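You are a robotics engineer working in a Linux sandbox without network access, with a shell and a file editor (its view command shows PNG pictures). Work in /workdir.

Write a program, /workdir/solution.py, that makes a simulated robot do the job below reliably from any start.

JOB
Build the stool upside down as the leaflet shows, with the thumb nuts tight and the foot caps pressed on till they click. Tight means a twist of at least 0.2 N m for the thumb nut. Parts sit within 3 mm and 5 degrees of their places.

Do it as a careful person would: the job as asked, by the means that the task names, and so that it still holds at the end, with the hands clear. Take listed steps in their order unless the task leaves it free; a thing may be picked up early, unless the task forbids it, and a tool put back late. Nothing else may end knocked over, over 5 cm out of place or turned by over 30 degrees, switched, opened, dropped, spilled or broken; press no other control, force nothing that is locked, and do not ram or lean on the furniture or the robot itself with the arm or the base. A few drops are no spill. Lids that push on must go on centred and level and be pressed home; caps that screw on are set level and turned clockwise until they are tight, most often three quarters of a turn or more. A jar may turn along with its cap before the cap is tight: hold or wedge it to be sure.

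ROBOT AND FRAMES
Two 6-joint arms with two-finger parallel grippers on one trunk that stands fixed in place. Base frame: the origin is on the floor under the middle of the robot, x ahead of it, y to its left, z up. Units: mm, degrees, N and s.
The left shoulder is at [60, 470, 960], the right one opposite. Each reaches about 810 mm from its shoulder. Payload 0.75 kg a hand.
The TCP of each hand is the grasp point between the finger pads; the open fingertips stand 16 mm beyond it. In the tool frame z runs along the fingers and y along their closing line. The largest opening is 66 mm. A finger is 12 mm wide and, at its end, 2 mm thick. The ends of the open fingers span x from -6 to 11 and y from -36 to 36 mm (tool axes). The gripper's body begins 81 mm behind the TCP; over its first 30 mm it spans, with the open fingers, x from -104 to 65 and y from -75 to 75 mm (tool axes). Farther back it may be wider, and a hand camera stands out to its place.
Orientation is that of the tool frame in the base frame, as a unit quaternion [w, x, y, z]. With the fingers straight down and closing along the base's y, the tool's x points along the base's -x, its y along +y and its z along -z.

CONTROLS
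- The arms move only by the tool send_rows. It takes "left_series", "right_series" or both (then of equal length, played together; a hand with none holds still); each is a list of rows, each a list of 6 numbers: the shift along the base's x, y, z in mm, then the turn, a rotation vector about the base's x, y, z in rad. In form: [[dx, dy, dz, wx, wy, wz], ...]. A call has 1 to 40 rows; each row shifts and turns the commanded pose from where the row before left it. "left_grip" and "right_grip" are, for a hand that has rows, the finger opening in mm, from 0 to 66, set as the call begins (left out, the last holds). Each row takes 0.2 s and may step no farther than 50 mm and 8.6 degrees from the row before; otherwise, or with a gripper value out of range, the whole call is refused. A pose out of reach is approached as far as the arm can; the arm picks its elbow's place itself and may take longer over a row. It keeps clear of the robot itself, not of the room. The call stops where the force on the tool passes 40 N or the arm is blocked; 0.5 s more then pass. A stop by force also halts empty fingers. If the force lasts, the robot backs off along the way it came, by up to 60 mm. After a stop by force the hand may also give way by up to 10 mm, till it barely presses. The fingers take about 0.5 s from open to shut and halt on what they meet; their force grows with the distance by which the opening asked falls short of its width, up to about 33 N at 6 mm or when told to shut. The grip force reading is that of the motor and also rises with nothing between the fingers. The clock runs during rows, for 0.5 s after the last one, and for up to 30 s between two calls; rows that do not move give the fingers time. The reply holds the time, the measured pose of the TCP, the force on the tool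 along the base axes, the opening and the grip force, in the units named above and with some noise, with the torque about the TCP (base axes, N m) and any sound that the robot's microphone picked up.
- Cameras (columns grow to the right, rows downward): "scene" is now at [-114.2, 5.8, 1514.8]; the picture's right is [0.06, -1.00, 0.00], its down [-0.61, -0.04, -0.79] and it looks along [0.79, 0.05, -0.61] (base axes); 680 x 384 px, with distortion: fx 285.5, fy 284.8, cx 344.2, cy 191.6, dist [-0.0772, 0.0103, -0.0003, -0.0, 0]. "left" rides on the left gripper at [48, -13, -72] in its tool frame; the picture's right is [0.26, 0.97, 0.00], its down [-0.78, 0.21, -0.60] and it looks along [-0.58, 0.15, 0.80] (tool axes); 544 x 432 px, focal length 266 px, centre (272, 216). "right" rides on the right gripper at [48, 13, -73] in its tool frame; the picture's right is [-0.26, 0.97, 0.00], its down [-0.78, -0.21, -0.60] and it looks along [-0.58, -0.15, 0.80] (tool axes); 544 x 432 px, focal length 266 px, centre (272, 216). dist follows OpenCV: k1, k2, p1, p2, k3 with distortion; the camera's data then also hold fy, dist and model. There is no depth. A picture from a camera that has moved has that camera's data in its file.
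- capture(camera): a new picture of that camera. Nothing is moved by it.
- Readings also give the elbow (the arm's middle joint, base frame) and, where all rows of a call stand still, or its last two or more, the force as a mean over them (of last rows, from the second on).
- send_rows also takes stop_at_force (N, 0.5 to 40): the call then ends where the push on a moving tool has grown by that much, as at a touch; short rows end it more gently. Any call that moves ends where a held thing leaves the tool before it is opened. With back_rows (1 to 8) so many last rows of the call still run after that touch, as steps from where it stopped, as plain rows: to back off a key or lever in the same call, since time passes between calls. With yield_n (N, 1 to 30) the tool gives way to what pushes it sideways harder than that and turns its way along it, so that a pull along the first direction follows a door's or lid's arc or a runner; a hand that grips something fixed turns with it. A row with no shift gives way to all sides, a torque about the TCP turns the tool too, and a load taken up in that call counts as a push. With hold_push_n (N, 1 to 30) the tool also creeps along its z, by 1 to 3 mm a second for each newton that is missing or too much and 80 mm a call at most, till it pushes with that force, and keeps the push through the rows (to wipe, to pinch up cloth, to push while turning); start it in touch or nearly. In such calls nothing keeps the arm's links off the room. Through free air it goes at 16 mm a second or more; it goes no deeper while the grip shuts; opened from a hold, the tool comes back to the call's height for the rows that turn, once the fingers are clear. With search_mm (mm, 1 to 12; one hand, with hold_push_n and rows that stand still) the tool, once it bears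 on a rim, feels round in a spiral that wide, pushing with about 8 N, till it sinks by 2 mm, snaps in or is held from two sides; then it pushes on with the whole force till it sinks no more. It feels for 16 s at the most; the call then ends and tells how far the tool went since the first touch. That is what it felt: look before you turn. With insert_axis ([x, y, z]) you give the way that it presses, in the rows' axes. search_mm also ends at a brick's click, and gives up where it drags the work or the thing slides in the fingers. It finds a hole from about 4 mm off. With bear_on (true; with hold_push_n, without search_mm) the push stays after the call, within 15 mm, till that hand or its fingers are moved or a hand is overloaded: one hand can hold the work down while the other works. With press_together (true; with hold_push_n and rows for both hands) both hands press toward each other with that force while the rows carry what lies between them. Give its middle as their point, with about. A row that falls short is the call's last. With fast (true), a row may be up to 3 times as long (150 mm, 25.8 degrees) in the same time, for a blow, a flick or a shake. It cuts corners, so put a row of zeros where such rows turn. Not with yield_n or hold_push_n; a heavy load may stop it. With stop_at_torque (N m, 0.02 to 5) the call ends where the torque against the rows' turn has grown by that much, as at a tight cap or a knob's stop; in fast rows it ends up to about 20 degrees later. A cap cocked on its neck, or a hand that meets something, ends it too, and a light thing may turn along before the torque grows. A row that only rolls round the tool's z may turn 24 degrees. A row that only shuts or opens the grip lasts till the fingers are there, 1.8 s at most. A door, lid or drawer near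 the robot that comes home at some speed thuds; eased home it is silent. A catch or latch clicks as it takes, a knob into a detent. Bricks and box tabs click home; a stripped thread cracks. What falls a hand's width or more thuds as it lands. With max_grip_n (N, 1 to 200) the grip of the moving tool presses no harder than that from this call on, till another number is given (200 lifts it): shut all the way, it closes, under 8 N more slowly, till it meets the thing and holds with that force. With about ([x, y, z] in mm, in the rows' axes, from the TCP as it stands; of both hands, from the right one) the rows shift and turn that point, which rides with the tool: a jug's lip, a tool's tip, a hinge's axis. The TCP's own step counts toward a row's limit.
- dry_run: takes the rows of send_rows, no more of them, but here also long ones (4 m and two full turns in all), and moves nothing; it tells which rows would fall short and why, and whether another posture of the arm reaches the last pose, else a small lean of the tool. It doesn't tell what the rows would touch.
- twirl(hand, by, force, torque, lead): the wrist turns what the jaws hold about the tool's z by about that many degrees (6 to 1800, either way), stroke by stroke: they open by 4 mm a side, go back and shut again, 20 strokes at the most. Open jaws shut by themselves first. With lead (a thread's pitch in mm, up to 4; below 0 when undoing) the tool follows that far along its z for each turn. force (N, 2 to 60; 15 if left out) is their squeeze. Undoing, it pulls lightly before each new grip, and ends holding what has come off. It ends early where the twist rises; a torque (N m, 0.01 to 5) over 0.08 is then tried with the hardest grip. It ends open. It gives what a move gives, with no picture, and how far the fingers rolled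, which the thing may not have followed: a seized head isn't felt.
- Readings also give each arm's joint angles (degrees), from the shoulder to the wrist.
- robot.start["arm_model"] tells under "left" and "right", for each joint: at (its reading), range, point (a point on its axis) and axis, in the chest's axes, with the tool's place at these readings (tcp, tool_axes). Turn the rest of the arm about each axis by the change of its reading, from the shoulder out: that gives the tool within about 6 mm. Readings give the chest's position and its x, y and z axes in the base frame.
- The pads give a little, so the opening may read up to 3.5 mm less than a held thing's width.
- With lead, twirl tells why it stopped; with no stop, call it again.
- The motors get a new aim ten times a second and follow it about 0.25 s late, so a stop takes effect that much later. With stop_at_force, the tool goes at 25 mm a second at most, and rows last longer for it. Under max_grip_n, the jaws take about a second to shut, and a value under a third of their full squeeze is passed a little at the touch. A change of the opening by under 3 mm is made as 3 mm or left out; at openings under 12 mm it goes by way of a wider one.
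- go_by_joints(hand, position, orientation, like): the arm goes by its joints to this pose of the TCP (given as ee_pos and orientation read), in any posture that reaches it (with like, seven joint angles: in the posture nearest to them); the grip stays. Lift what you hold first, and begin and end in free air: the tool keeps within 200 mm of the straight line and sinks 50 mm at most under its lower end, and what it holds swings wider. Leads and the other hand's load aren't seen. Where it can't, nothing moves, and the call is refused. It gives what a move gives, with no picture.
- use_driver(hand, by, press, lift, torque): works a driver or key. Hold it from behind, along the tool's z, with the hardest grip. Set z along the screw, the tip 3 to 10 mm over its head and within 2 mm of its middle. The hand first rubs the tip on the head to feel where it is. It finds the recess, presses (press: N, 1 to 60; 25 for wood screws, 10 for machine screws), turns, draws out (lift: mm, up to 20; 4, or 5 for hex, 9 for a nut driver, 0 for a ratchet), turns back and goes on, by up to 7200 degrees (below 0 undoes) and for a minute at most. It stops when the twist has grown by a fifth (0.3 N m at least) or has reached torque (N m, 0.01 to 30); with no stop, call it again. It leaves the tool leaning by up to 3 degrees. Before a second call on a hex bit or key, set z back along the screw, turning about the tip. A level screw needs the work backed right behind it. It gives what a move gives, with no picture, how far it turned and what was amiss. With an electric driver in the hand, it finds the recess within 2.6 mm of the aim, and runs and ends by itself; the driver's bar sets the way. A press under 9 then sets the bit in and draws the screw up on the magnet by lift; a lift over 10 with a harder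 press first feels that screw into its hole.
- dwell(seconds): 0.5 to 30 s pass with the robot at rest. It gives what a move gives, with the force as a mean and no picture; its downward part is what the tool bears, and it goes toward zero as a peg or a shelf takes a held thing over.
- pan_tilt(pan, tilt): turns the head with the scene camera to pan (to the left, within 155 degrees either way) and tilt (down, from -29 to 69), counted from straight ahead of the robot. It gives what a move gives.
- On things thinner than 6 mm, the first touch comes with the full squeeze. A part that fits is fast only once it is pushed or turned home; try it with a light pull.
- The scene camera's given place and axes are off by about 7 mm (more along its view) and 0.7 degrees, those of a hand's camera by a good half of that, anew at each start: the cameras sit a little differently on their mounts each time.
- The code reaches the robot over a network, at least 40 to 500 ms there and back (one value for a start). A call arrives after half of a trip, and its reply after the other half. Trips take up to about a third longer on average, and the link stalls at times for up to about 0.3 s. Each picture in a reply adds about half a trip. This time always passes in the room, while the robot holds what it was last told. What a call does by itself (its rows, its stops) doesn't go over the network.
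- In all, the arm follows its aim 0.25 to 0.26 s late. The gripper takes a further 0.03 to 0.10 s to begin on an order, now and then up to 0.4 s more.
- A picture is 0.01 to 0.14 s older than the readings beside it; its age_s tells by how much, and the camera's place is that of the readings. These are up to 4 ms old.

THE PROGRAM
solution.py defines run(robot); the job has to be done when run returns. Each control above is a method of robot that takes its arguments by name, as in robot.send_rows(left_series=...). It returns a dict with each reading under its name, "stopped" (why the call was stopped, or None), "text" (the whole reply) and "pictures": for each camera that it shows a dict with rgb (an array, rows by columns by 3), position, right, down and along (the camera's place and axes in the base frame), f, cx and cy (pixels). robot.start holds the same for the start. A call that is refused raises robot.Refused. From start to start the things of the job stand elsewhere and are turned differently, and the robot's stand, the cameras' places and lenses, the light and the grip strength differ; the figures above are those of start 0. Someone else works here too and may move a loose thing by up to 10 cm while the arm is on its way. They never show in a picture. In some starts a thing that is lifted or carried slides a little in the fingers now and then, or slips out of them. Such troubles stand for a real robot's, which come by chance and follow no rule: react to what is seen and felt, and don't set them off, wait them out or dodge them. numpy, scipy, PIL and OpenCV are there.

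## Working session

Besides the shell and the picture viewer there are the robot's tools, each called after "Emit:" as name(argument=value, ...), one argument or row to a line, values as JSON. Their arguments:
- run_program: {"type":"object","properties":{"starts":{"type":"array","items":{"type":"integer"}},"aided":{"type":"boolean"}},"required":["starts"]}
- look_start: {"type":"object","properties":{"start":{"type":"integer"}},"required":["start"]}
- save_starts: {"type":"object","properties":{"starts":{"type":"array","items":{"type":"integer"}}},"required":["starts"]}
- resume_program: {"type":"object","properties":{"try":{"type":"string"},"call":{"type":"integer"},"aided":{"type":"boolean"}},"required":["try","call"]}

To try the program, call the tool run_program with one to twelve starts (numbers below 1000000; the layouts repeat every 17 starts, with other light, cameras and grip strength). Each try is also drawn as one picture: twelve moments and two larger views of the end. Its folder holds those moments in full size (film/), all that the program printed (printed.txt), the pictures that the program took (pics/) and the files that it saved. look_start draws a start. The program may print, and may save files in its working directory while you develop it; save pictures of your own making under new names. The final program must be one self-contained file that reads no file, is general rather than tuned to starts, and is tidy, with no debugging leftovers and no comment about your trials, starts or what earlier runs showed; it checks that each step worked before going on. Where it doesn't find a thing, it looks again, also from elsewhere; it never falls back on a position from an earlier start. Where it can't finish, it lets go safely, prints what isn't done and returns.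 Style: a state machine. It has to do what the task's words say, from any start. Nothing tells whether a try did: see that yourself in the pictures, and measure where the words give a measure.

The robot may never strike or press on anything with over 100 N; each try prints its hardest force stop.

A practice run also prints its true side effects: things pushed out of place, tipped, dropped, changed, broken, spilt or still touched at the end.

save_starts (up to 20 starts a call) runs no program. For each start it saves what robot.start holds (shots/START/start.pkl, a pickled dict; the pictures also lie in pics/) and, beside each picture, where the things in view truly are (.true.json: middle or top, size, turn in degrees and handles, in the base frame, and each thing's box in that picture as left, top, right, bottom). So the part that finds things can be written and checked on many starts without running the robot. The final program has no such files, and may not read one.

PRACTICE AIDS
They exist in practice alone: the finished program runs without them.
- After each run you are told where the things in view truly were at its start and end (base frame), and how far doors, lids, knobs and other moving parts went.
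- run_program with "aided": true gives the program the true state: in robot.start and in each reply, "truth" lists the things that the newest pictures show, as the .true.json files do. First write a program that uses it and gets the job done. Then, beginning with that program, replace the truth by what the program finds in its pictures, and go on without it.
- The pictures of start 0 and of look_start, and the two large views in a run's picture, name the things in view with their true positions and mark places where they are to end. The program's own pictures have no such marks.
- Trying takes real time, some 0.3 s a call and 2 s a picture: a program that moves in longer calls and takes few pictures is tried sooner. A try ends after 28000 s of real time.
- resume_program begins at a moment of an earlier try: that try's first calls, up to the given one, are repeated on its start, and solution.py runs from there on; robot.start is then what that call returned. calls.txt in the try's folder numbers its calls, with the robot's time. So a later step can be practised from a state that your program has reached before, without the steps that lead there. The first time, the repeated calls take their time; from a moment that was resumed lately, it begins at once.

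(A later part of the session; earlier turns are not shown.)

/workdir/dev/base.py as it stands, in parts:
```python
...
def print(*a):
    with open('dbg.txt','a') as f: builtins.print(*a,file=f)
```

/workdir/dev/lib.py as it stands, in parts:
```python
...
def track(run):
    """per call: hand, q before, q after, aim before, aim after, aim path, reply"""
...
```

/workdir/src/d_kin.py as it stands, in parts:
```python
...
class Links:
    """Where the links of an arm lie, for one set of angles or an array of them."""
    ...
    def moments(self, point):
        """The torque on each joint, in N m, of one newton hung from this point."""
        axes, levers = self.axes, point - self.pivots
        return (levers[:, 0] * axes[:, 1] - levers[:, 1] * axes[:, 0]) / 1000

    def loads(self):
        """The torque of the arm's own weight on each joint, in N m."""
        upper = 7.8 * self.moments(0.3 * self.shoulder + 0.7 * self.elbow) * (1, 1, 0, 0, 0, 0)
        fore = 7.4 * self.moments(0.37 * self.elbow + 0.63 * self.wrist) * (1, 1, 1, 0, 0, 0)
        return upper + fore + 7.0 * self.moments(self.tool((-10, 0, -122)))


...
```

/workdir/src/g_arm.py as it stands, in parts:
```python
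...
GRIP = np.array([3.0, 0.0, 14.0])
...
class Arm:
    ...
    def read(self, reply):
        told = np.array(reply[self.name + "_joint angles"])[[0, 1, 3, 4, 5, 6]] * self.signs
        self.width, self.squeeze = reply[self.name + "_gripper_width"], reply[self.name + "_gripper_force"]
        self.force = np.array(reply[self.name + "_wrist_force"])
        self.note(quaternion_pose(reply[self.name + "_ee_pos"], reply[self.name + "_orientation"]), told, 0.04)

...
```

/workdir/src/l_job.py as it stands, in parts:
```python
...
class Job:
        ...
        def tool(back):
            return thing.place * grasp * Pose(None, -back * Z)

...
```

```bash
cd /workdir && cat > /tmp/q.py <<'EOF'
exec(open('/workdir/dev/lib.py').read())
for run in ('024_start7','024_start3'):
  for e in track(run):
    r=e['r']; h=e['h']
    want=e['path'][-1,1]-e['path'][0,1]
    if 14<r[h+'_gripper_width']<18 and len(e['path'])>4 and (e['q']-e['path'][-1])[1]>3.3 and not r['stopped']:
        L=Links(e['sh'],e['q']); m=L.moments(L.tool(GRIP)); L0=Links(e['sh'],e['q0']); m0=L0.moments(L0.tool(GRIP))
        print(e['c'],h[0],'tot0 %.1f tot %.1f own %.1f m %.2f'%(L0.loads()[1]+6.5*m0[1],L.loads()[1]+6.5*m[1],L.loads()[1],m[1]),'q',e['q'][1:3],'dq',(e['q']-e['q0'])[1:3],'after',(e['q']-e['path'][-1])[1:3],'F',r[h+'_wrist_force'],'z',r[h+'_ee_pos'][2])
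    if r['stopped']:
        L=Links(e['sh'],e['q']); m=L.moments(L.tool(GRIP)); L0=Links(e['sh'],e['q0']); m0=L0.moments(L0.tool(GRIP)); k=int(r['stopped'].split('row ')[1].split()[0])
        print('      STOP',e['c'],h[0],'tot0 %.1f tot %.1f'%(L0.loads()[1]+6.5*m0[1],L.loads()[1]+6.5*m[1]),'dq',(e['q']-e['q0'])[1:3],'aim',(e['path'][k]-e['q0'])[1:3],'z',r[h+'_ee_pos'][2])
EOF
python3 /tmp/q.py
```

```text
33 l tot0 11.6 tot 11.7 own 8.4 m 0.51 q [43.89 55.38] dq [-0.06 -4.55] after [6.49 0.99] F [5.2, -3.3, -11.8] z 901.4
      STOP 35 l tot0 11.7 tot 11.3 dq [-2.03  8.29] aim [-17.04  17.11] z 881.6
37 l tot0 11.3 tot 11.3 own 8.2 m 0.49 q [41.88 60.68] dq [-0.08 -2.76] after [6.19 1.07] F [4.2, -3.0, -11.1] z 897.4
      STOP 38 l tot0 11.3 tot 11.4 dq [-0.47  0.96] aim [-13.5    8.93] z 892.9
40 l tot0 11.5 tot 11.5 own 8.2 m 0.50 q [41.93 58.16] dq [-0.02 -3.26] after [6.12 0.94] F [3.5, -2.3, -11.7] z 906.2
60 l tot0 10.3 tot 10.2 own 6.9 m 0.51 q [24.46 83.26] dq [-2.88 -3.64] after [4.17 1.29] F [0.7, -0.8, -9.8] z 921.6
62 l tot0 10.2 tot 9.7 own 6.8 m 0.45 q [22.56 81.17] dq [-1.9  -2.09] after [3.72 1.21] F [0.8, -0.3, -9.4] z 953.9
89 l tot0 10.8 tot 10.7 own 7.7 m 0.47 q [34.06 67.83] dq [-2.39 -4.43] after [4.24 0.9 ] F [1.5, -0.6, -10.5] z 922.1
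135 r tot0 10.0 tot 9.9 own 7.0 m 0.45 q [27.77 84.51] dq [-3.13 -3.38] after [4.58 0.7 ] F [0.2, 0.2, -10.6] z 916.6
175 r tot0 12.6 tot 12.7 own 8.7 m 0.61 q [45.69 49.47] dq [-0.19 -5.54] after [6.43 1.21] F [4.0, 1.8, -11.6] z 913.7
      STOP 177 r tot0 12.7 tot 12.4 dq [-1.38  6.84] aim [-22.95  25.65] z 888.5
179 r tot0 12.4 tot 12.4 own 8.5 m 0.60 q [44.27 52.05] dq [-0.07 -4.14] after [6.18 1.08] F [6.4, 2.7, -10.4] z 910.6
      STOP 180 r tot0 12.4 tot 12.3 dq [-0.37  4.77] aim [-21.14  11.63] z 887.8
182 r tot0 12.3 tot 12.3 own 8.5 m 0.58 q [43.69 54.02] dq [-0.24 -2.76] after [6.12 2.09] F [4.6, 1.3, -11.4] z 903.6
      STOP 183 r tot0 12.3 tot 12.2 dq [-0.45  4.32] aim [-20.96  11.36] z 887.0
185 r tot0 12.2 tot 12.3 own 8.4 m 0.59 q [43.18 54.49] dq [-0.01 -3.95] after [6.29 1.07] F [4.7, 1.3, -11.8] z 906.7
204 r tot0 11.9 tot 11.9 own 8.2 m 0.58 q [39.01 61.6 ] dq [-0.04 -4.89] after [6.81 1.13] F [5.4, 2.5, -12.2] z 905.0
      STOP 206 r tot0 11.9 tot 11.6 dq [-0.83  5.4 ] aim [-15.32  11.17] z 883.8
208 r tot0 11.7 tot 11.7 own 8.1 m 0.56 q [38.25 63.32] dq [-0.13 -3.32] after [6.32 1.15] F [4.1, 2.2, -13.1] z 901.2
209 r tot0 11.7 tot 11.5 own 8.0 m 0.54 q [38.17 67.14] dq [-0.07  3.82] after [ 7.68 -0.29] F [12.8, 6.6, -10.5] z 883.8
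211 r tot0 11.5 tot 11.5 own 8.0 m 0.54 q [37.76 68.  ] dq [-0.41  0.86] after [5.43 0.22] F [7.8, 4.9, -6.3] z 882.5
233 r tot0 11.8 tot 11.8 own 8.3 m 0.54 q [39.94 57.78] dq [-0.13 -5.54] after [6.47 0.83] F [4.2, 2.5, -11.2] z 913.0
      STOP 235 r tot0 11.8 tot 11.6 dq [-0.44  6.  ] aim [-16.55  13.53] z 885.7
237 r tot0 11.6 tot 11.6 own 8.2 m 0.52 q [39.33 60.84] dq [-0.17 -2.89] after [6.1  1.74] F [5.4, 2.0, -10.2] z 902.4
      STOP 238 r tot0 11.6 tot 11.7 dq [-0.04  0.35] aim [-9.2   2.52] z 900.6
240 r tot0 11.7 tot 11.7 own 8.2 m 0.53 q [39.14 57.3 ] dq [-0.13 -3.85] after [5.84 1.33] F [3.9, 2.3, -10.4] z 922.0
      STOP 241 r tot0 11.7 tot 11.5 dq [-0.42  8.38] aim [-10.69  12.33] z 882.6
243 r tot0 11.6 tot 11.6 own 8.2 m 0.53 q [38.71 61.96] dq [-0.21 -3.28] after [6.15 1.14] F [4.6, 1.7, -10.9] z 901.7
      STOP 244 r tot0 11.6 tot 11.4 dq [-1.53  6.52] aim [-10.94   9.2 ] z 882.5
246 r tot0 11.4 tot 11.4 own 8.0 m 0.52 q [37.18 65.15] dq [-0.15 -3.03] after [6.24 1.27] F [4.5, 3.1, -10.6] z 899.3
      STOP 247 r tot0 11.4 tot 11.3 dq [-1.26  5.56] aim [-9.41  6.01] z 882.6
249 r tot0 11.3 tot 11.3 own 7.9 m 0.52 q [35.81 67.43] dq [-0.13 -3.2 ] after [6.27 1.02] F [3.1, 1.4, -11.4] z 900.0
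      STOP 250 r tot0 11.3 tot 11.2 dq [-0.15  3.72] aim [-8.05  3.73] z 882.6
252 r tot0 11.2 tot 11.2 own 7.9 m 0.51 q [35.64 67.55] dq [-0.1 -3.4] after [6.28 0.79] F [3.4, 2.3, -11.6] z 901.0
      STOP 253 r tot0 11.2 tot 11.0 dq [-0.78  5.05] aim [-9.04  5.88] z 882.5
255 r tot0 11.0 tot 11.0 own 7.7 m 0.51 q [32.62 69.51] dq [-2.23 -3.04] after [4.12 1.08] F [2.0, 1.7, -9.6] z 917.9
275 r tot0 10.9 tot 10.8 own 7.5 m 0.50 q [31.7  69.13] dq [-2.31 -4.71] after [4.17 1.11] F [1.0, 1.0, -10.6] z 928.1
306 l tot0 12.7 tot 12.6 own 8.7 m 0.60 q [47.78 46.03] dq [-0.01 -4.53] after [5.73 3.27] F [6.5, -1.2, -10.2] z 901.2
      STOP 308 l tot0 12.6 tot 12.3 dq [-1.98  7.51] aim [-17.49  15.44] z 880.3
310 l tot0 12.4 tot 12.4 own 8.6 m 0.58 q [46.17 48.57] dq [ 0.08 -4.12] after [5.66 1.97] F [4.4, -1.2, -11.6] z 901.9
      STOP 311 l tot0 12.4 tot 12.1 dq [-3.24 10.25] aim [-13.69  15.32] z 880.5
313 l tot0 12.1 tot 12.1 own 8.4 m 0.57 q [43.06 54.05] dq [-0.06 -4.26] after [5.8  1.22] F [3.6, -0.6, -11.1] z 903.4
314 l tot0 12.1 tot 12.0 own 8.4 m 0.56 q [42.92 53.69] dq [-0.14 -0.36] after [4.49 0.82] F [3.5, -1.1, -9.1] z 907.9
331 l tot0 12.0 tot 12.1 own 8.5 m 0.56 q [43.41 54.12] dq [ 0.04 -5.52] after [6.5  0.62] F [5.0, -1.1, -11.2] z 904.7
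      STOP 333 l tot0 12.1 tot 12.0 dq [-0.83  6.39] aim [-13.55  11.92] z 878.6
335 l tot0 12.0 tot 12.0 own 8.4 m 0.56 q [42.75 56.58] dq [-0.01 -3.62] after [6.2  0.84] F [7.6, -2.5, -10.1] z 896.9
      STOP 336 l tot0 12.0 tot 12.2 dq [-0.48  4.52] aim [-10.21   6.12] z 878.7
338 l tot0 12.2 tot 12.3 own 8.5 m 0.58 q [42.42 56.85] dq [ 0.   -4.01] after [6.42 0.42] F [5.0, -0.9, -11.6] z 898.2
      STOP 339 l tot0 12.3 tot 12.0 dq [-1.88  7.56] aim [-10.65   9.65] z 878.6
341 l tot0 12.0 tot 12.1 own 8.4 m 0.57 q [40.71 60.89] dq [ 0.09 -3.44] after [6.49 0.92] F [4.0, 0.5, -12.6] z 893.9
      STOP 342 l tot0 12.1 tot 11.9 dq [-1.16  5.56] aim [-8.94  5.61] z 877.8
344 l tot0 11.9 tot 11.9 own 8.2 m 0.56 q [39.46 63.67] dq [-0.07 -2.81] after [6.38 1.42] F [3.8, -0.2, -11.1] z 891.6
      STOP 345 l tot0 11.9 tot 11.8 dq [-0.16  3.09] aim [-7.68  2.82] z 878.3
347 l tot0 11.8 tot 11.9 own 8.2 m 0.56 q [39.39 63.94] dq [ 0.1  -2.89] after [6.52 1.38] F [5.3, -1.4, -11.5] z 890.5
377 l tot0 11.8 tot 11.8 own 8.2 m 0.56 q [40.43 60.69] dq [ 0.07 -4.72] after [7.   0.96] F [5.8, 0.2, -12.4] z 907.6
      STOP 379 l tot0 11.8 tot 11.6 dq [-2.01  6.98] aim [-18.08  16.09] z 888.1
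381 l tot0 11.6 tot 11.6 own 8.0 m 0.54 q [38.47 64.47] dq [ 0.06 -3.22] after [6.48 1.17] F [4.8, 0.6, -12.5] z 903.4
398 l tot0 11.7 tot 11.7 own 8.2 m 0.53 q [41.37 57.87] dq [ 0.13 -4.84] after [6.64 1.03] F [5.6, -0.7, -11.0] z 909.7
      STOP 400 l tot0 11.7 tot 11.5 dq [-0.2  -1.42] aim [-9.87  0.65] z 919.7
402 l tot0 11.5 tot 11.6 own 8.2 m 0.51 q [41.25 51.9 ] dq [ 0.12 -4.58] after [5.58 0.92] F [5.8, -0.7, -10.2] z 943.1
      STOP 403 l tot0 11.6 tot 11.1 dq [-0.6   6.58] aim [-9.7   7.99] z 915.1
405 l tot0 11.1 tot 11.2 own 8.1 m 0.46 q [40.68 54.21] dq [-0.04 -4.18] after [5.44 0.94] F [4.6, -0.9, -10.5] z 938.3
      STOP 406 l tot0 11.2 tot 11.0 dq [-0.32  6.57] aim [-11.12   9.66] z 905.1
408 l tot0 11.0 tot 11.0 own 8.0 m 0.46 q [39.04 56.71] dq [-1.36 -3.94] after [4.32 0.81] F [0.6, 0.0, -10.4] z 938.5
427 l tot0 9.7 tot 9.6 own 6.7 m 0.45 q [22.34 85.05] dq [-2.85 -4.09] after [3.98 1.06] F [1.0, 0.2, -10.5] z 925.5
      STOP 721 l tot0 12.8 tot 12.9 dq [-0.86  0.1 ] aim [-3.07  0.31] z 815.7
      STOP 773 l tot0 12.7 tot 12.8 dq [0.05 0.  ] aim [-0.58 -0.75] z 803.1
      STOP 779 l tot0 12.7 tot 12.8 dq [ 0.33 -0.92] aim [-0.49 -0.59] z 804.9
      STOP 793 r tot0 12.5 tot 12.5 dq [ 0.48 -1.04] aim [-0.31 -1.2 ] z 798.9
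      STOP 796 r tot0 12.5 tot 12.5 dq [-0.08  0.1 ] aim [-1.73 -0.21] z 799.4
      STOP 799 r tot0 12.5 tot 12.5 dq [-0.05 -0.07] aim [-1.64 -0.48] z 800.0
      STOP 804 r tot0 12.5 tot 12.5 dq [-0.13  0.27] aim [-2.07  0.27] z 800.1
      STOP 809 r tot0 12.5 tot 12.5 dq [-0.1   0.21] aim [-2.15 -0.14] z 799.4
      STOP 813 r tot0 12.5 tot 12.5 dq [-0.01  0.11] aim [-0.89 -0.22] z 797.9
      STOP 816 r tot0 12.5 tot 12.5 dq [-0.06  0.06] aim [-1.7  -0.26] z 798.4
      STOP 819 r tot0 12.5 tot 12.5 dq [ 0.03 -0.04] aim [-1.67 -0.33] z 798.5
      STOP 825 r tot0 12.5 tot 12.5 dq [-0.03 -0.01] aim [-2.88 -0.32] z 798.7
      STOP 829 r tot0 12.5 tot 12.5 dq [ 0.1  -0.17] aim [-1.49 -0.45] z 797.9
      STOP 834 r tot0 12.5 tot 12.5 dq [-0.04  0.18] aim [-0.15 -0.66] z 795.9
      STOP 838 r tot0 12.5 tot 12.5 dq [-0.09  0.15] aim [-1.8  -0.13] z 798.9
      STOP 844 r tot0 12.5 tot 12.5 dq [ 0.11 -0.09] aim [-0.46 -0.13] z 794.3
      STOP 848 r tot0 12.5 tot 12.5 dq [ 0.06 -0.2 ] aim [-2.69 -0.86] z 800.1
      STOP 852 r tot0 12.5 tot 12.5 dq [-0.05  0.2 ] aim [-0.31 -0.3 ] z 796.3
      STOP 856 r tot0 12.5 tot 12.5 dq [ 0.07 -0.15] aim [-1.39 -0.47] z 798.4
      STOP 862 r tot0 12.5 tot 12.6 dq [-0.1   0.04] aim [-2.84 -0.76] z 802.7
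      STOP 867 r tot0 12.5 tot 12.5 dq [-0.11  0.08] aim [-3.3  -0.14] z 797.4
      STOP 872 r tot0 12.6 tot 12.6 dq [-0.04  0.16] aim [-0.59 -0.19] z 795.8
      STOP 877 r tot0 12.5 tot 12.5 dq [-0.29  0.41] aim [-2.69 -0.39] z 803.0
      STOP 883 r tot0 12.6 tot 12.6 dq [ 0.05 -0.4 ] aim [-2.96 -0.68] z 803.6
      STOP 888 r tot0 12.5 tot 12.5 dq [-0.02  0.28] aim [-0.62 -0.25] z 793.7
      STOP 893 r tot0 12.5 tot 12.5 dq [-0.03  0.56] aim [-2.33  0.21] z 794.8
      STOP 897 r tot0 12.5 tot 12.5 dq [-0.31  0.52] aim [-3.14  0.05] z 800.7
      STOP 903 r tot0 12.5 tot 12.5 dq [ 0.03 -0.02] aim [-0.48 -0.05] z 795.5
      STOP 907 r tot0 12.5 tot 12.5 dq [-0.46  0.6 ] aim [-3.13  0.06] z 800.4
      STOP 912 r tot0 12.5 tot 12.5 dq [ 0.07 -0.04] aim [-1.25 -0.24] z 799.1
      STOP 916 r tot0 12.5 tot 12.5 dq [-0.    0.05] aim [-1.68 -0.06] z 798.6
      STOP 922 r tot0 12.5 tot 12.5 dq [-0.14  0.16] aim [-2.84 -0.82] z 800.6
      STOP 927 r tot0 12.5 tot 12.5 dq [ 0.07 -0.06] aim [-1.15 -0.51] z 799.0
      STOP 932 r tot0 12.5 tot 12.5 dq [0.01 0.04] aim [-1.28 -0.04] z 799.9
      STOP 936 r tot0 12.5 tot 12.5 dq [ 0.03 -0.09] aim [-1.39  0.03] z 800.4
      STOP 942 r tot0 12.5 tot 12.5 dq [-0.36  0.64] aim [-2.57  0.21] z 802.0
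      STOP 947 r tot0 12.5 tot 12.5 dq [-0.42  0.83] aim [-2.79 -0.46] z 796.9
      STOP 951 r tot0 12.5 tot 12.5 dq [-0.06  0.18] aim [-1.53 -0.18] z 797.2
      STOP 955 r tot0 12.5 tot 12.5 dq [-0.03  0.02] aim [-2.95  0.01] z 798.5
      STOP 959 r tot0 12.5 tot 12.5 dq [ 0.16 -0.27] aim [-1.32 -0.46] z 799.7
      STOP 963 r tot0 12.5 tot 12.5 dq [ 0.02 -0.11] aim [-1.29 -0.21] z 799.0
      STOP 968 r tot0 12.5 tot 12.5 dq [-0.11 -0.05] aim [-3.18 -0.53] z 800.7
      STOP 973 r tot0 12.5 tot 12.5 dq [-0.22  0.32] aim [-3.01 -0.08] z 800.4
      STOP 979 r tot0 12.5 tot 12.5 dq [ 0.13 -0.1 ] aim [-0.07 -0.52] z 796.2
      STOP 982 r tot0 12.5 tot 12.5 dq [-0.02 -0.02] aim [-1.46 -0.44] z 797.7
      STOP 987 r tot0 12.5 tot 12.5 dq [-0.12  0.28] aim [-1.66 -0.12] z 797.1
      STOP 992 r tot0 12.5 tot 12.5 dq [ 0.05 -0.18] aim [-1.56 -0.7 ] z 800.3
      STOP 998 r tot0 12.5 tot 12.5 dq [0.05 0.15] aim [-0.22 -0.41] z 792.8
      STOP 1003 r tot0 12.5 tot 12.5 dq [ 0.06 -0.14] aim [-2.75 -0.35] z 798.7
      STOP 1008 r tot0 12.5 tot 12.5 dq [-0.14  0.3 ] aim [-1.46  0.37] z 799.9
      STOP 1012 r tot0 12.5 tot 12.5 dq [-0.09  0.1 ] aim [-1.33 -0.52] z 800.3
      STOP 1018 r tot0 12.5 tot 12.5 dq [-0.03  0.1 ] aim [-2.72 -0.53] z 795.1
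      STOP 1023 r tot0 12.5 tot 12.5 dq [-0.16 -0.02] aim [-2.96 -0.63] z 799.6
      STOP 1027 r tot0 12.5 tot 12.5 dq [-0.05  0.13] aim [-1.17 -0.03] z 799.0
      STOP 1032 r tot0 12.5 tot 12.5 dq [-0.1   0.23] aim [-1.17 -0.19] z 799.8
      STOP 1038 r tot0 12.5 tot 12.5 dq [-0.05  0.01] aim [-3.19 -0.21] z 795.4
      STOP 1042 r tot0 12.5 tot 12.5 dq [ 0.06 -0.27] aim [-3.06 -0.39] z 798.1
      STOP 1047 r tot0 12.5 tot 12.5 dq [-0.07  0.06] aim [-1.27 -0.03] z 798.6
      STOP 1051 r tot0 12.5 tot 12.5 dq [-0.03  0.03] aim [-1.54 -0.14] z 799.3
      STOP 1057 r tot0 12.5 tot 12.5 dq [ 0.28 -0.29] aim [-0.07 -0.43] z 793.8
      STOP 1062 r tot0 12.5 tot 12.5 dq [-0.11  0.12] aim [-2.85 -0.21] z 798.5
      STOP 1067 r tot0 12.5 tot 12.5 dq [-0.06  0.18] aim [-1.66 -0.95] z 797.3
      STOP 1071 r tot0 12.5 tot 12.5 dq [-0.2   0.39] aim [-2.96  0.17] z 799.3
      STOP 1076 r tot0 12.5 tot 12.5 dq [-0.01  0.06] aim [-1.36 -0.4 ] z 798.7
      STOP 1081 r tot0 12.5 tot 12.5 dq [-0.31  0.55] aim [-2.9  -0.04] z 797.9
      STOP 1085 r tot0 12.5 tot 12.5 dq [-0.   -0.05] aim [-1.25 -0.37] z 799.7
      STOP 1090 r tot0 12.5 tot 12.5 dq [-0.23  0.34] aim [-3.   -0.29] z 800.3
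      STOP 1095 r tot0 12.5 tot 12.4 dq [ 0.07 -0.09] aim [-1.21 -0.35] z 800.2
      STOP 1100 r tot0 12.5 tot 12.5 dq [-0.18  0.22] aim [-2.96 -0.28] z 800.3
      STOP 1105 r tot0 12.5 tot 12.5 dq [-0.12  0.05] aim [-2.89 -0.5 ] z 800.7
      STOP 1110 r tot0 12.5 tot 12.5 dq [ 0.06 -0.04] aim [-1.44 -0.23] z 796.8
      STOP 1115 r tot0 12.5 tot 12.5 dq [-0.09  0.28] aim [-1.54 -0.12] z 797.7
      STOP 1120 r tot0 12.5 tot 12.5 dq [-0.1   0.16] aim [-1.5  -0.27] z 797.2
      STOP 1133 r tot0 12.5 tot 12.5 dq [ 0.2  -0.39] aim [-0.42 -0.67] z 797.1
      STOP 1136 r tot0 12.5 tot 12.5 dq [ 0.09 -0.18] aim [-1.57 -0.41] z 797.6
      STOP 1139 r tot0 12.5 tot 12.5 dq [ 0.07 -0.18] aim [-1.57 -0.46] z 798.2
      STOP 1143 r tot0 12.5 tot 12.5 dq [-0.13  0.19] aim [-3.07 -0.04] z 797.8
      STOP 1147 r tot0 12.5 tot 12.5 dq [-0.02 -0.04] aim [-1.62 -0.43] z 798.2
      STOP 1151 r tot0 12.5 tot 12.5 dq [-0.01 -0.14] aim [-1.7  -0.27] z 798.3
      STOP 1156 r tot0 12.5 tot 12.5 dq [ 0.13 -0.23] aim [-1.45 -0.68] z 796.6
      STOP 1161 r tot0 12.5 tot 12.5 dq [ 0.02 -0.1 ] aim [-1.57 -0.16] z 799.4
      STOP 1167 r tot0 12.5 tot 12.5 dq [ 0.17 -0.21] aim [-0.29 -0.42] z 793.8
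      STOP 1172 r tot0 12.5 tot 12.5 dq [-0.3   0.27] aim [-2.99 -0.37] z 798.7
      STOP 1177 r tot0 12.5 tot 12.5 dq [-0.07  0.24] aim [-1.38 -0.34] z 798.6
      STOP 1182 r tot0 12.5 tot 12.5 dq [-0.27  0.56] aim [-1.61 -0.05] z 797.5
      STOP 1188 r tot0 12.5 tot 12.5 dq [-0.07  0.23] aim [-0.6 -0.1] z 790.8
      STOP 1193 r tot0 12.5 tot 12.5 dq [-0.2   0.49] aim [-2.52  0.27] z 798.7
      STOP 1197 r tot0 12.5 tot 12.5 dq [ 0.1  -0.12] aim [-0.99 -0.56] z 796.0
      STOP 1201 r tot0 12.5 tot 12.5 dq [-0.08  0.15] aim [-2.73 -0.41] z 799.0
      STOP 1207 r tot0 12.5 tot 12.5 dq [0.   0.04] aim [-2.53 -0.05] z 800.4
      STOP 1212 r tot0 12.5 tot 12.5 dq [-0.09  0.07] aim [-2.85 -0.68] z 794.7
      STOP 1217 r tot0 12.5 tot 12.5 dq [-0.05  0.02] aim [-3.07 -0.19] z 796.7
      STOP 1222 r tot0 12.5 tot 12.5 dq [-0.01  0.1 ] aim [-1.24 -0.23] z 797.5
      STOP 1228 r tot0 12.5 tot 12.5 dq [-0.03  0.01] aim [-2.68 -0.  ] z 800.0
      STOP 1233 r tot0 12.5 tot 12.5 dq [-0.32  0.59] aim [-3.14 -0.01] z 798.8
      STOP 1238 r tot0 12.5 tot 12.5 dq [ 0.09 -0.17] aim [-1.27 -0.53] z 795.0
      STOP 1243 r tot0 12.5 tot 12.5 dq [ 0.07 -0.24] aim [-2.62 -0.73] z 798.9
      STOP 1249 r tot0 12.5 tot 12.5 dq [-0.19  0.31] aim [-2.57 -0.14] z 799.7
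      STOP 1254 r tot0 12.5 tot 12.5 dq [-0.05  0.16] aim [-0.98 -0.63] z 798.8
      STOP 1259 r tot0 12.5 tot 12.5 dq [0.06 0.04] aim [-1.01 -0.45] z 798.0
      STOP 1263 r tot0 12.5 tot 12.5 dq [ 0.16 -0.27] aim [-1.17 -0.7 ] z 798.1
      STOP 1268 r tot0 12.5 tot 12.5 dq [ 0.06 -0.1 ] aim [-1.06 -0.6 ] z 799.9
      STOP 1273 r tot0 12.5 tot 12.5 dq [-0.03  0.07] aim [-2.66 -0.78] z 798.0
      STOP 1278 r tot0 12.5 tot 12.5 dq [-0.17  0.35] aim [-1.27 -0.35] z 798.0
< truncated lines 170-231 >
....4 dq [-0.05  0.11] aim [-1.57 -0.11] z 798.2
      STOP 1596 r tot0 12.4 tot 12.4 dq [-0.08  0.24] aim [-0.6 -0.4] z 794.6
      STOP 1602 r tot0 12.4 tot 12.4 dq [-0.08  0.11] aim [-3.   -0.05] z 797.9
      STOP 1607 r tot0 12.4 tot 12.4 dq [-0.2   0.19] aim [-3.35 -0.18] z 796.8
      STOP 1612 r tot0 12.4 tot 12.4 dq [0.01 0.02] aim [-0.26 -0.47] z 798.7
      STOP 1617 r tot0 12.4 tot 12.4 dq [-0.15  0.38] aim [-1.57 -0.28] z 797.7
      STOP 1623 r tot0 12.4 tot 12.4 dq [ 0.03 -0.  ] aim [-2.65 -0.41] z 798.0
      STOP 1627 r tot0 12.4 tot 12.4 dq [-0.14  0.27] aim [-1.55 -0.4 ] z 796.5
      STOP 1631 r tot0 12.4 tot 12.4 dq [-0.12  0.18] aim [-1.6  -0.07] z 798.0
      STOP 1636 r tot0 12.3 tot 12.4 dq [-0.01 -0.03] aim [-2.97 -0.42] z 796.8
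      STOP 1641 r tot0 12.4 tot 12.4 dq [-0.05  0.07] aim [-1.54 -0.65] z 797.9
      STOP 1646 r tot0 12.4 tot 12.4 dq [-0.15  0.15] aim [-3.05 -0.29] z 800.5
      STOP 1651 r tot0 12.4 tot 12.4 dq [-0.22  0.38] aim [-2.9  -0.16] z 798.1
      STOP 1656 r tot0 12.4 tot 12.4 dq [-0.24  0.44] aim [-2.91 -0.06] z 798.4
      STOP 1662 r tot0 12.4 tot 12.4 dq [-0.07  0.19] aim [-2.6  -0.13] z 802.9
      STOP 1667 r tot0 12.4 tot 12.4 dq [-0.36  0.11] aim [-2.96 -0.75] z 799.6
      STOP 1672 r tot0 12.4 tot 12.4 dq [-0.31  0.26] aim [-2.91 -0.67] z 799.3
      STOP 1677 r tot0 12.4 tot 12.4 dq [-0.14  0.39] aim [-3.26  0.02] z 798.8
      STOP 1682 r tot0 12.4 tot 12.4 dq [-0.01  0.15] aim [-1.41 -0.24] z 798.0
      STOP 1687 r tot0 12.4 tot 12.4 dq [ 0.03 -0.1 ] aim [-2.83 -0.11] z 798.2
      STOP 1692 r tot0 12.4 tot 12.4 dq [-0.02  0.03] aim [-1.33 -0.51] z 797.9
      STOP 1697 r tot0 12.4 tot 12.4 dq [-0.1   0.23] aim [-1.38 -0.44] z 797.7
      STOP 1703 r tot0 12.4 tot 12.4 dq [-0.14  0.33] aim [-2.48 -0.27] z 802.1
      STOP 1708 r tot0 12.4 tot 12.4 dq [-0.3   0.27] aim [-3.09 -0.43] z 797.4
      STOP 1713 r tot0 12.4 tot 12.4 dq [-0.07  0.12] aim [-1.31 -0.43] z 797.4
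      STOP 1718 r tot0 12.4 tot 12.4 dq [-0.13  0.18] aim [-1.48 -0.12] z 798.6
      STOP 1724 r tot0 12.4 tot 12.4 dq [-0.1   0.18] aim [-2.79 -0.24] z 798.5
      STOP 1728 r tot0 12.4 tot 12.4 dq [ 0.   -0.03] aim [-1.18 -0.67] z 797.6
      STOP 1733 r tot0 12.4 tot 12.4 dq [-0.01  0.1 ] aim [-1.3  -0.26] z 797.2
      STOP 1738 r tot0 12.4 tot 12.4 dq [-0.06  0.09] aim [-1.42 -0.37] z 795.0
      STOP 1744 r tot0 12.4 tot 12.4 dq [ 0.03 -0.09] aim [-2.63 -0.92] z 798.5
      STOP 1749 r tot0 12.4 tot 12.4 dq [-0.04  0.1 ] aim [-2.86 -0.25] z 800.0
      STOP 1753 r tot0 12.4 tot 12.4 dq [ 0.19 -0.31] aim [-0.24 -0.69] z 795.5
      STOP 1758 r tot0 12.4 tot 12.4 dq [-0.08  0.11] aim [-2.76 -0.56] z 798.6
      STOP 1764 r tot0 12.4 tot 12.4 dq [ 0.47 -0.71] aim [-0.27 -1.  ] z 791.8
      STOP 1768 r tot0 12.4 tot 12.4 dq [ 0.01 -0.04] aim [-2.81 -0.17] z 796.8
      STOP 1772 r tot0 12.4 tot 12.4 dq [ 0.09 -0.22] aim [-1.42 -0.42] z 797.2
      STOP 1777 r tot0 12.5 tot 12.5 dq [-0.04  0.41] aim [-1.32  0.34] z 801.2
      STOP 1783 r tot0 12.4 tot 12.4 dq [ 0.13 -0.3 ] aim [-2.52 -0.76] z 798.2
      STOP 1788 r tot0 12.4 tot 12.4 dq [-0.29  0.63] aim [-2.79  0.29] z 796.6
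      STOP 1792 r tot0 12.4 tot 12.4 dq [-0.02 -0.02] aim [-1.32 -0.16] z 797.1
      STOP 1797 r tot0 12.4 tot 12.4 dq [-0.14  0.27] aim [-2.91 -0.37] z 796.8
      STOP 1802 r tot0 12.4 tot 12.4 dq [-0.12  0.2 ] aim [-2.69 -0.23] z 796.2
      STOP 1807 r tot0 12.4 tot 12.4 dq [-0.06  0.08] aim [-2.6  -0.85] z 798.5
      STOP 1812 r tot0 12.4 tot 12.4 dq [ 0.25 -0.42] aim [-0.36 -0.84] z 793.5
      STOP 1817 r tot0 12.4 tot 12.4 dq [ 0.03 -0.07] aim [-3.08 -0.29] z 795.6
      STOP 1822 r tot0 12.4 tot 12.4 dq [-0.04 -0.02] aim [-2.97 -0.37] z 797.0
      STOP 1827 r tot0 12.4 tot 12.4 dq [ 0.05 -0.09] aim [-1.52 -0.39] z 797.4
      STOP 1840 r tot0 12.4 tot 12.4 dq [-0.18  0.36] aim [-0.78 -0.02] z 797.2
      STOP 1844 r tot0 12.4 tot 12.4 dq [-0.08  0.15] aim [-1.97 -0.12] z 798.6
      STOP 1849 r tot0 12.4 tot 12.4 dq [-0.12 -0.03] aim [-1.77 -0.91] z 798.8
      STOP 1853 r tot0 12.4 tot 12.4 dq [-0.18  0.32] aim [-1.64  0.09] z 798.9
      STOP 1858 r tot0 12.4 tot 12.4 dq [ 0.15 -0.18] aim [-1.46 -0.37] z 798.7
      STOP 1862 r tot0 12.4 tot 12.4 dq [-0.04  0.09] aim [-2.78 -0.32] z 798.2
      STOP 1867 r tot0 12.4 tot 12.4 dq [-0.08  0.21] aim [-1.31 -0.13] z 798.0
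      STOP 1872 r tot0 12.4 tot 12.4 dq [ 0.04 -0.08] aim [-0.65 -0.14] z 792.5
      STOP 1878 r tot0 12.4 tot 12.4 dq [ 0.02 -0.06] aim [-2.84 -0.92] z 800.8
      STOP 1882 r tot0 12.4 tot 12.5 dq [ 0.11 -0.09] aim [-0.55 -0.35] z 795.6
      STOP 1887 r tot0 12.4 tot 12.4 dq [ 0.2  -0.13] aim [-0.22 -0.15] z 796.0
      STOP 1892 r tot0 12.5 tot 12.5 dq [-0.    0.15] aim [-1.31 -0.32] z 798.7
      STOP 1897 r tot0 12.4 tot 12.4 dq [-0.11  0.35] aim [-1.64 -0.26] z 798.3
      STOP 1901 r tot0 12.4 tot 12.4 dq [ 0.09 -0.24] aim [-2.55 -0.55] z 797.8
      STOP 1905 r tot0 12.4 tot 12.4 dq [ 0.02 -0.02] aim [-1.41 -0.58] z 796.5
      STOP 1910 r tot0 12.4 tot 12.4 dq [-0.08  0.25] aim [-1.4  -0.21] z 797.8
      STOP 1916 r tot0 12.5 tot 12.5 dq [ 0.32 -0.49] aim [-0.29 -0.89] z 793.9
      STOP 1921 r tot0 12.4 tot 12.4 dq [-0.13  0.21] aim [-2.87 -0.17] z 797.7
      STOP 1926 r tot0 12.5 tot 12.5 dq [-0.08  0.28] aim [-1.2  -0.66] z 799.0
      STOP 1931 r tot0 12.4 tot 12.5 dq [-0.05  0.07] aim [-3.17  0.2 ] z 796.9
      STOP 1937 r tot0 12.4 tot 12.4 dq [-0.23  0.44] aim [-2.9  -0.17] z 797.6
      STOP 1942 r tot0 12.4 tot 12.4 dq [-0.26  0.61] aim [-1.58  0.13] z 797.4
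      STOP 1947 r tot0 12.4 tot 12.4 dq [-0.03  0.06] aim [-1.58 -0.1 ] z 799.0
      STOP 1952 r tot0 12.4 tot 12.4 dq [0.01 0.04] aim [-1.25 -0.41] z 799.8
      STOP 1957 r tot0 12.4 tot 12.4 dq [-0.06  0.1 ] aim [-1.52 -0.15] z 798.4
      STOP 1962 r tot0 12.4 tot 12.4 dq [-0.13  0.14] aim [-2.84 -0.61] z 798.9
      STOP 1967 r tot0 12.4 tot 12.4 dq [-0.12  0.42] aim [-1.24 -0.31] z 799.5
      STOP 1972 r tot0 12.4 tot 12.4 dq [-0.03 -0.13] aim [-2.96 -0.59] z 797.8
      STOP 1978 r tot0 12.4 tot 12.4 dq [-0.03  0.09] aim [-2.57 -0.18] z 801.9
      STOP 1983 r tot0 12.4 tot 12.4 dq [ 0.14 -0.33] aim [-2.95 -0.05] z 795.6
      STOP 1988 r tot0 12.4 tot 12.4 dq [-0.17  0.58] aim [-2.2   0.19] z 794.9
      STOP 1993 r tot0 12.4 tot 12.4 dq [-0.21  0.36] aim [-2.96  0.52] z 798.3
      STOP 1999 r tot0 12.4 tot 12.4 dq [-0.01 -0.06] aim [-2.64 -0.65] z 794.7
      STOP 2004 r tot0 12.4 tot 12.4 dq [ 0.1 -0.4] aim [-3.03 -0.75] z 796.8
      STOP 2009 r tot0 12.4 tot 12.4 dq [ 0.1  -0.21] aim [-1.36 -0.3 ] z 800.2
      STOP 2014 r tot0 12.4 tot 12.4 dq [-0.29  0.48] aim [-3.05 -0.16] z 798.8
      STOP 2020 r tot0 12.4 tot 12.4 dq [-0.09  0.14] aim [-2.54 -0.69] z 796.6
      STOP 2025 r tot0 12.3 tot 12.4 dq [ 0.06 -0.12] aim [-2.84 -0.43] z 795.8
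      STOP 2030 r tot0 12.3 tot 12.4 dq [-0.04  0.05] aim [-2.84 -0.4 ] z 797.0
      STOP 2034 r tot0 12.4 tot 12.4 dq [ 0.   -0.04] aim [-1.31 -0.55] z 798.3
      STOP 2040 r tot0 12.4 tot 12.4 dq [-0.03  0.03] aim [-2.58 -0.4 ] z 798.3
      STOP 2044 r tot0 12.4 tot 12.4 dq [-0.06  0.09] aim [-1.15 -0.5 ] z 799.4
      STOP 2049 r tot0 12.4 tot 12.4 dq [-0.04 -0.09] aim [-3.01 -0.69] z 798.1
      STOP 2054 r tot0 12.4 tot 12.4 dq [-0.12  0.28] aim [-0.93 -0.46] z 799.7
      STOP 2060 r tot0 12.4 tot 12.4 dq [ 0.01 -0.03] aim [-2.49 -0.29] z 798.8
      STOP 2065 r tot0 12.4 tot 12.4 dq [0.07 0.02] aim [-0.16 -0.58] z 794.8
      STOP 2070 r tot0 12.4 tot 12.4 dq [-0.01 -0.02] aim [-2.83 -0.28] z 796.0
      STOP 2074 r tot0 12.4 tot 12.4 dq [-0.05  0.09] aim [-1.46 -0.23] z 796.5
      STOP 2079 r tot0 12.4 tot 12.4 dq [-0.01 -0.11] aim [-2.69 -0.3 ] z 798.3
      STOP 2084 r tot0 12.4 tot 12.4 dq [-0.09  0.18] aim [-1.14 -0.08] z 798.6
      STOP 2089 r tot0 12.4 tot 12.4 dq [ 0.02 -0.08] aim [-1.11 -0.41] z 799.1
      STOP 2094 r tot0 12.4 tot 12.4 dq [ 0.1  -0.17] aim [-1.24 -0.06] z 797.5
      STOP 2100 r tot0 12.4 tot 12.4 dq [-0.22  0.36] aim [-2.68 -0.52] z 794.7
      STOP 2105 r tot0 12.4 tot 12.4 dq [-0.08  0.15] aim [-2.72 -0.51] z 799.3
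      STOP 2110 r tot0 12.4 tot 12.4 dq [-0.02  0.06] aim [-0.87 -0.69] z 799.8
      STOP 2115 r tot0 12.4 tot 12.4 dq [-0.06  0.25] aim [-1.17 -0.45] z 799.2
      STOP 2121 r tot0 12.4 tot 12.4 dq [-0.03  0.09] aim [-0.6  -0.36] z 790.5
      STOP 2126 r tot0 12.4 tot 12.4 dq [-0.04 -0.11] aim [-2.92 -0.07] z 796.1
      STOP 2131 r tot0 12.5 tot 12.5 dq [-0.02  0.28] aim [-1.12  0.27] z 797.9
      STOP 2136 r tot0 12.4 tot 12.4 dq [-0.31  0.62] aim [-3.04  0.3 ] z 796.0
      STOP 2141 r tot0 12.4 tot 12.4 dq [-0.    0.08] aim [-2.9  0. ] z 796.1
      STOP 2145 r tot0 12.4 tot 12.4 dq [-0.04 -0.07] aim [-2.96 -0.24] z 797.3
      STOP 2150 r tot0 12.4 tot 12.4 dq [-0.11  0.19] aim [-1.56 -0.04] z 797.3
      STOP 2155 r tot0 12.4 tot 12.4 dq [ 0.1  -0.13] aim [-1.54 -0.24] z 797.4
      STOP 2161 r tot0 12.4 tot 12.4 dq [-0.14  0.26] aim [-2.75 -0.33] z 796.9
      STOP 2166 r tot0 12.4 tot 12.4 dq [ 0.05 -0.04] aim [-1.59 -0.3 ] z 796.7
      STOP 2171 r tot0 12.4 tot 12.4 dq [-0.05  0.14] aim [-1.37 -0.1 ] z 801.5
      STOP 2176 r tot0 12.4 tot 12.4 dq [-0.05 -0.07] aim [-3.03 -0.93] z 796.4
      STOP 2182 r tot0 12.4 tot 12.4 dq [-0.11  0.26] aim [-3.03  0.03] z 796.7
      STOP 2187 r tot0 12.4 tot 12.4 dq [-0.21  0.34] aim [-2.9   0.03] z 798.8
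33 l tot0 11.2 tot 11.1 own 7.7 m 0.52 q [33.8  67.46] dq [-2.3  -4.47] after [4.24 0.98] F [1.0, -1.1, -10.5] z 922.7
73 r tot0 12.9 tot 12.9 own 8.8 m 0.64 q [46.85 45.73] dq [0.34 3.07] after [5.22 0.68] F [8.8, 8.1, -8.1] z 927.4
111 r tot0 12.8 tot 12.8 own 8.7 m 0.63 q [44.25 48.05] dq [-0.2  -3.15] after [5.22 1.78] F [1.7, 1.9, -10.1] z 942.9
161 r tot0 12.7 tot 12.7 own 8.6 m 0.64 q [42.38 57.42] dq [-0.24 -4.88] after [6.79 1.08] F [3.8, 3.1, -11.4] z 927.4
      STOP 163 r tot0 12.7 tot 12.4 dq [-2.72 10.56] aim [-12.71  16.55] z 916.7
165 r tot0 12.4 tot 12.4 own 8.3 m 0.63 q [39.63 64.82] dq [-0.16 -2.85] after [6.66 1.39] F [2.4, 3.3, -12.2] z 930.7
      STOP 166 r tot0 12.4 tot 11.6 dq [-0.09  4.04] aim [-8.38  3.96] z 920.1
168 r tot0 11.6 tot 11.7 own 8.1 m 0.55 q [39.47 65.54] dq [-0.17 -3.37] after [6.47 0.67] F [3.4, 3.9, -11.5] z 936.2
      STOP 169 r tot0 11.7 tot 11.3 dq [ 0.11 10.35] aim [-15.55  19.62] z 890.0
171 r tot0 11.3 tot 11.3 own 7.9 m 0.52 q [39.56 73.72] dq [-0.21 -1.79] after [6.89 1.24] F [3.3, 3.3, -13.7] z 899.4
      STOP 172 r tot0 11.3 tot 11.0 dq [-0.71  6.37] aim [-17.82  15.51] z 879.9
174 r tot0 11.1 tot 11.0 own 7.7 m 0.51 q [36.07 77.67] dq [-3.05 -1.76] after [4.3  0.84] F [0.3, -0.6, -10.9] z 915.1
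      STOP 175 r tot0 11.0 tot 10.2 dq [-2.75 11.46] aim [-14.2   13.12] z 884.1
177 r tot0 10.2 tot 10.1 own 7.1 m 0.46 q [30.16 87.14] dq [-3.33 -1.64] after [3.83 1.11] F [-0.5, -0.6, -10.3] z 919.1
178 r tot0 10.1 tot 9.6 own 6.4 m 0.49 q [ 22.4  103.74] dq [-7.76 16.6 ] after [3.64 0.52] F [3.9, 3.9, -9.5] z 907.3
196 r tot0 9.7 tot 9.5 own 6.3 m 0.50 q [ 18.72 101.46] dq [-4.37 -2.8 ] after [3.88 1.02] F [1.2, 0.7, -11.0] z 922.0
225 r tot0 12.0 tot 12.0 own 8.4 m 0.55 q [40.91 56.13] dq [-0.33 -4.88] after [6.22 1.36] F [4.3, 0.9, -12.5] z 912.1
      STOP 227 r tot0 12.0 tot 11.7 dq [-0.52  5.87] aim [-16.12  13.07] z 886.1
229 r tot0 11.8 tot 11.8 own 8.3 m 0.54 q [40.31 58.45] dq [-0.17 -3.31] after [6.1  1.39] F [4.1, 1.3, -10.8] z 905.1
230 r tot0 11.8 tot 11.6 own 8.1 m 0.53 q [40.12 59.2 ] dq [-0.18  0.74] after [5.79 0.01] F [11.4, 4.4, -7.9] z 903.0
232 r tot0 11.6 tot 11.5 own 8.1 m 0.53 q [39.92 63.02] dq [-0.21  3.82] after [ 5.81 -0.37] F [8.6, 3.1, -5.1] z 885.1
255 r tot0 11.2 tot 11.3 own 7.9 m 0.53 q [34.51 67.96] dq [-0.23 -4.71] after [6.76 1.02] F [5.4, 2.0, -11.2] z 909.9
      STOP 257 r tot0 11.3 tot 11.1 dq [0.   4.71] aim [-10.03   6.26] z 885.6
259 r tot0 11.1 tot 11.2 own 7.8 m 0.51 q [34.27 69.04] dq [-0.2  -3.66] after [6.36 0.63] F [3.4, 0.6, -11.7] z 906.0
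      STOP 260 r tot0 11.2 tot 11.2 dq [-0.22  0.74] aim [-8.92  2.55] z 904.4
262 r tot0 11.2 tot 11.2 own 7.8 m 0.52 q [33.94 66.19] dq [-0.17 -3.42] after [6.16 1.38] F [4.0, 2.4, -11.5] z 923.5
      STOP 263 r tot0 11.2 tot 11.0 dq [-0.52  8.53] aim [-9.14  9.37] z 885.0
265 r tot0 11.0 tot 11.1 own 7.7 m 0.51 q [33.17 71.4 ] dq [-0.34 -3.15] after [6.31 1.07] F [4.8, 1.9, -11.9] z 903.6
      STOP 266 r tot0 11.1 tot 10.9 dq [-0.8   5.17] aim [-9.58  6.44] z 885.2
268 r tot0 11.0 tot 11.0 own 7.7 m 0.51 q [32.45 73.19] dq [-0.23 -2.82] after [6.49 1.34] F [4.9, 2.0, -12.1] z 901.0
      STOP 269 r tot0 11.0 tot 10.8 dq [-1.14  5.26] aim [-9.77  5.98] z 884.9
271 r tot0 10.8 tot 10.7 own 7.4 m 0.51 q [28.74 75.63] dq [-2.66 -2.6 ] after [4.12 1.43] F [-0.8, 0.3, -11.4] z 921.2
293 r tot0 10.6 tot 10.5 own 7.3 m 0.50 q [27.97 76.52] dq [-3.04 -4.02] after [3.98 1.22] F [-0.1, 0.1, -10.2] z 929.0
325 l tot0 11.8 tot 11.8 own 8.1 m 0.57 q [38.63 62.29] dq [-0.28 -4.63] after [6.49 1.23] F [4.6, 0.6, -11.7] z 906.3
      STOP 327 l tot0 11.8 tot 11.4 dq [-1.97  7.66] aim [-21.66  22.74] z 884.0
329 l tot0 11.5 tot 11.5 own 7.9 m 0.55 q [36.57 66.42] dq [-0.34 -2.97] after [6.1  1.26] F [3.3, 0.9, -11.2] z 902.3
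      STOP 330 l tot0 11.5 tot 11.2 dq [-0.16 -2.05] aim [-7.93 -2.28] z 915.1
332 l tot0 11.2 tot 11.2 own 7.9 m 0.51 q [36.2  60.11] dq [-0.23 -4.21] after [5.4  1.05] F [2.8, 0.0, -10.9] z 939.1
      STOP 333 l tot0 11.2 tot 11.0 dq [-0.86 12.49] aim [-9.06 13.82] z 883.2
335 l tot0 11.0 tot 11.0 own 7.8 m 0.50 q [35.14 69.14] dq [-0.32 -3.09] after [5.95 1.03] F [4.0, 1.2, -10.6] z 902.6
336 l tot0 11.0 tot 10.1 own 7.0 m 0.49 q [26.79 87.16] dq [-8.35 18.01] after [ 7.43 -0.12] F [13.0, -1.1, -8.6] z 884.5
359 l tot0 9.7 tot 9.5 own 6.4 m 0.49 q [18.44 91.71] dq [-3.95 -3.67] after [3.38 1.3 ] F [0.4, -0.3, -9.9] z 932.7
      STOP 394 l tot0 8.5 tot 8.5 dq [-0.13  0.09] aim [2.75 1.79] z 873.1
      STOP 402 l tot0 4.6 tot 8.4 dq [35.16 -3.16] aim [36.99 -3.61] z 860.3
      STOP 412 l tot0 8.4 tot 8.4 dq [ 0.41 -0.8 ] aim [ 4.93 -5.7 ] z 856.9
      STOP 422 l tot0 8.5 tot 8.5 dq [ 0.53 -1.12] aim [ 4.8  -5.77] z 857.4
      STOP 432 l tot0 8.5 tot 8.6 dq [ 0.71 -1.26] aim [ 4.77 -5.6 ] z 858.0
      STOP 442 l tot0 8.5 tot 8.6 dq [ 0.63 -1.23] aim [ 4.41 -5.61] z 854.6
      STOP 452 l tot0 8.6 tot 8.7 dq [ 1.11 -2.08] aim [  9.9  -13.44] z 856.3
      STOP 462 l tot0 8.6 tot 8.8 dq [ 2.37 -4.13] aim [ 12.43 -17.66] z 854.8
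      STOP 472 l tot0 8.6 tot 8.6 dq [ 0.58 -1.17] aim [ 4.36 -5.64] z 858.0
      STOP 482 l tot0 8.5 tot 8.6 dq [ 0.85 -1.55] aim [ 4.6  -5.74] z 858.8
      STOP 492 l tot0 8.6 tot 8.6 dq [ 0.71 -1.29] aim [ 4.21 -5.63] z 855.0
      STOP 502 l tot0 8.5 tot 8.6 dq [ 0.84 -1.58] aim [ 5.33 -7.29] z 854.8
      STOP 512 l tot0 8.5 tot 8.8 dq [ 2.96 -5.11] aim [ 12.23 -17.46] z 855.6
      STOP 522 l tot0 8.5 tot 8.8 dq [ 2.34 -4.1 ] aim [ 12.43 -17.44] z 857.7
```

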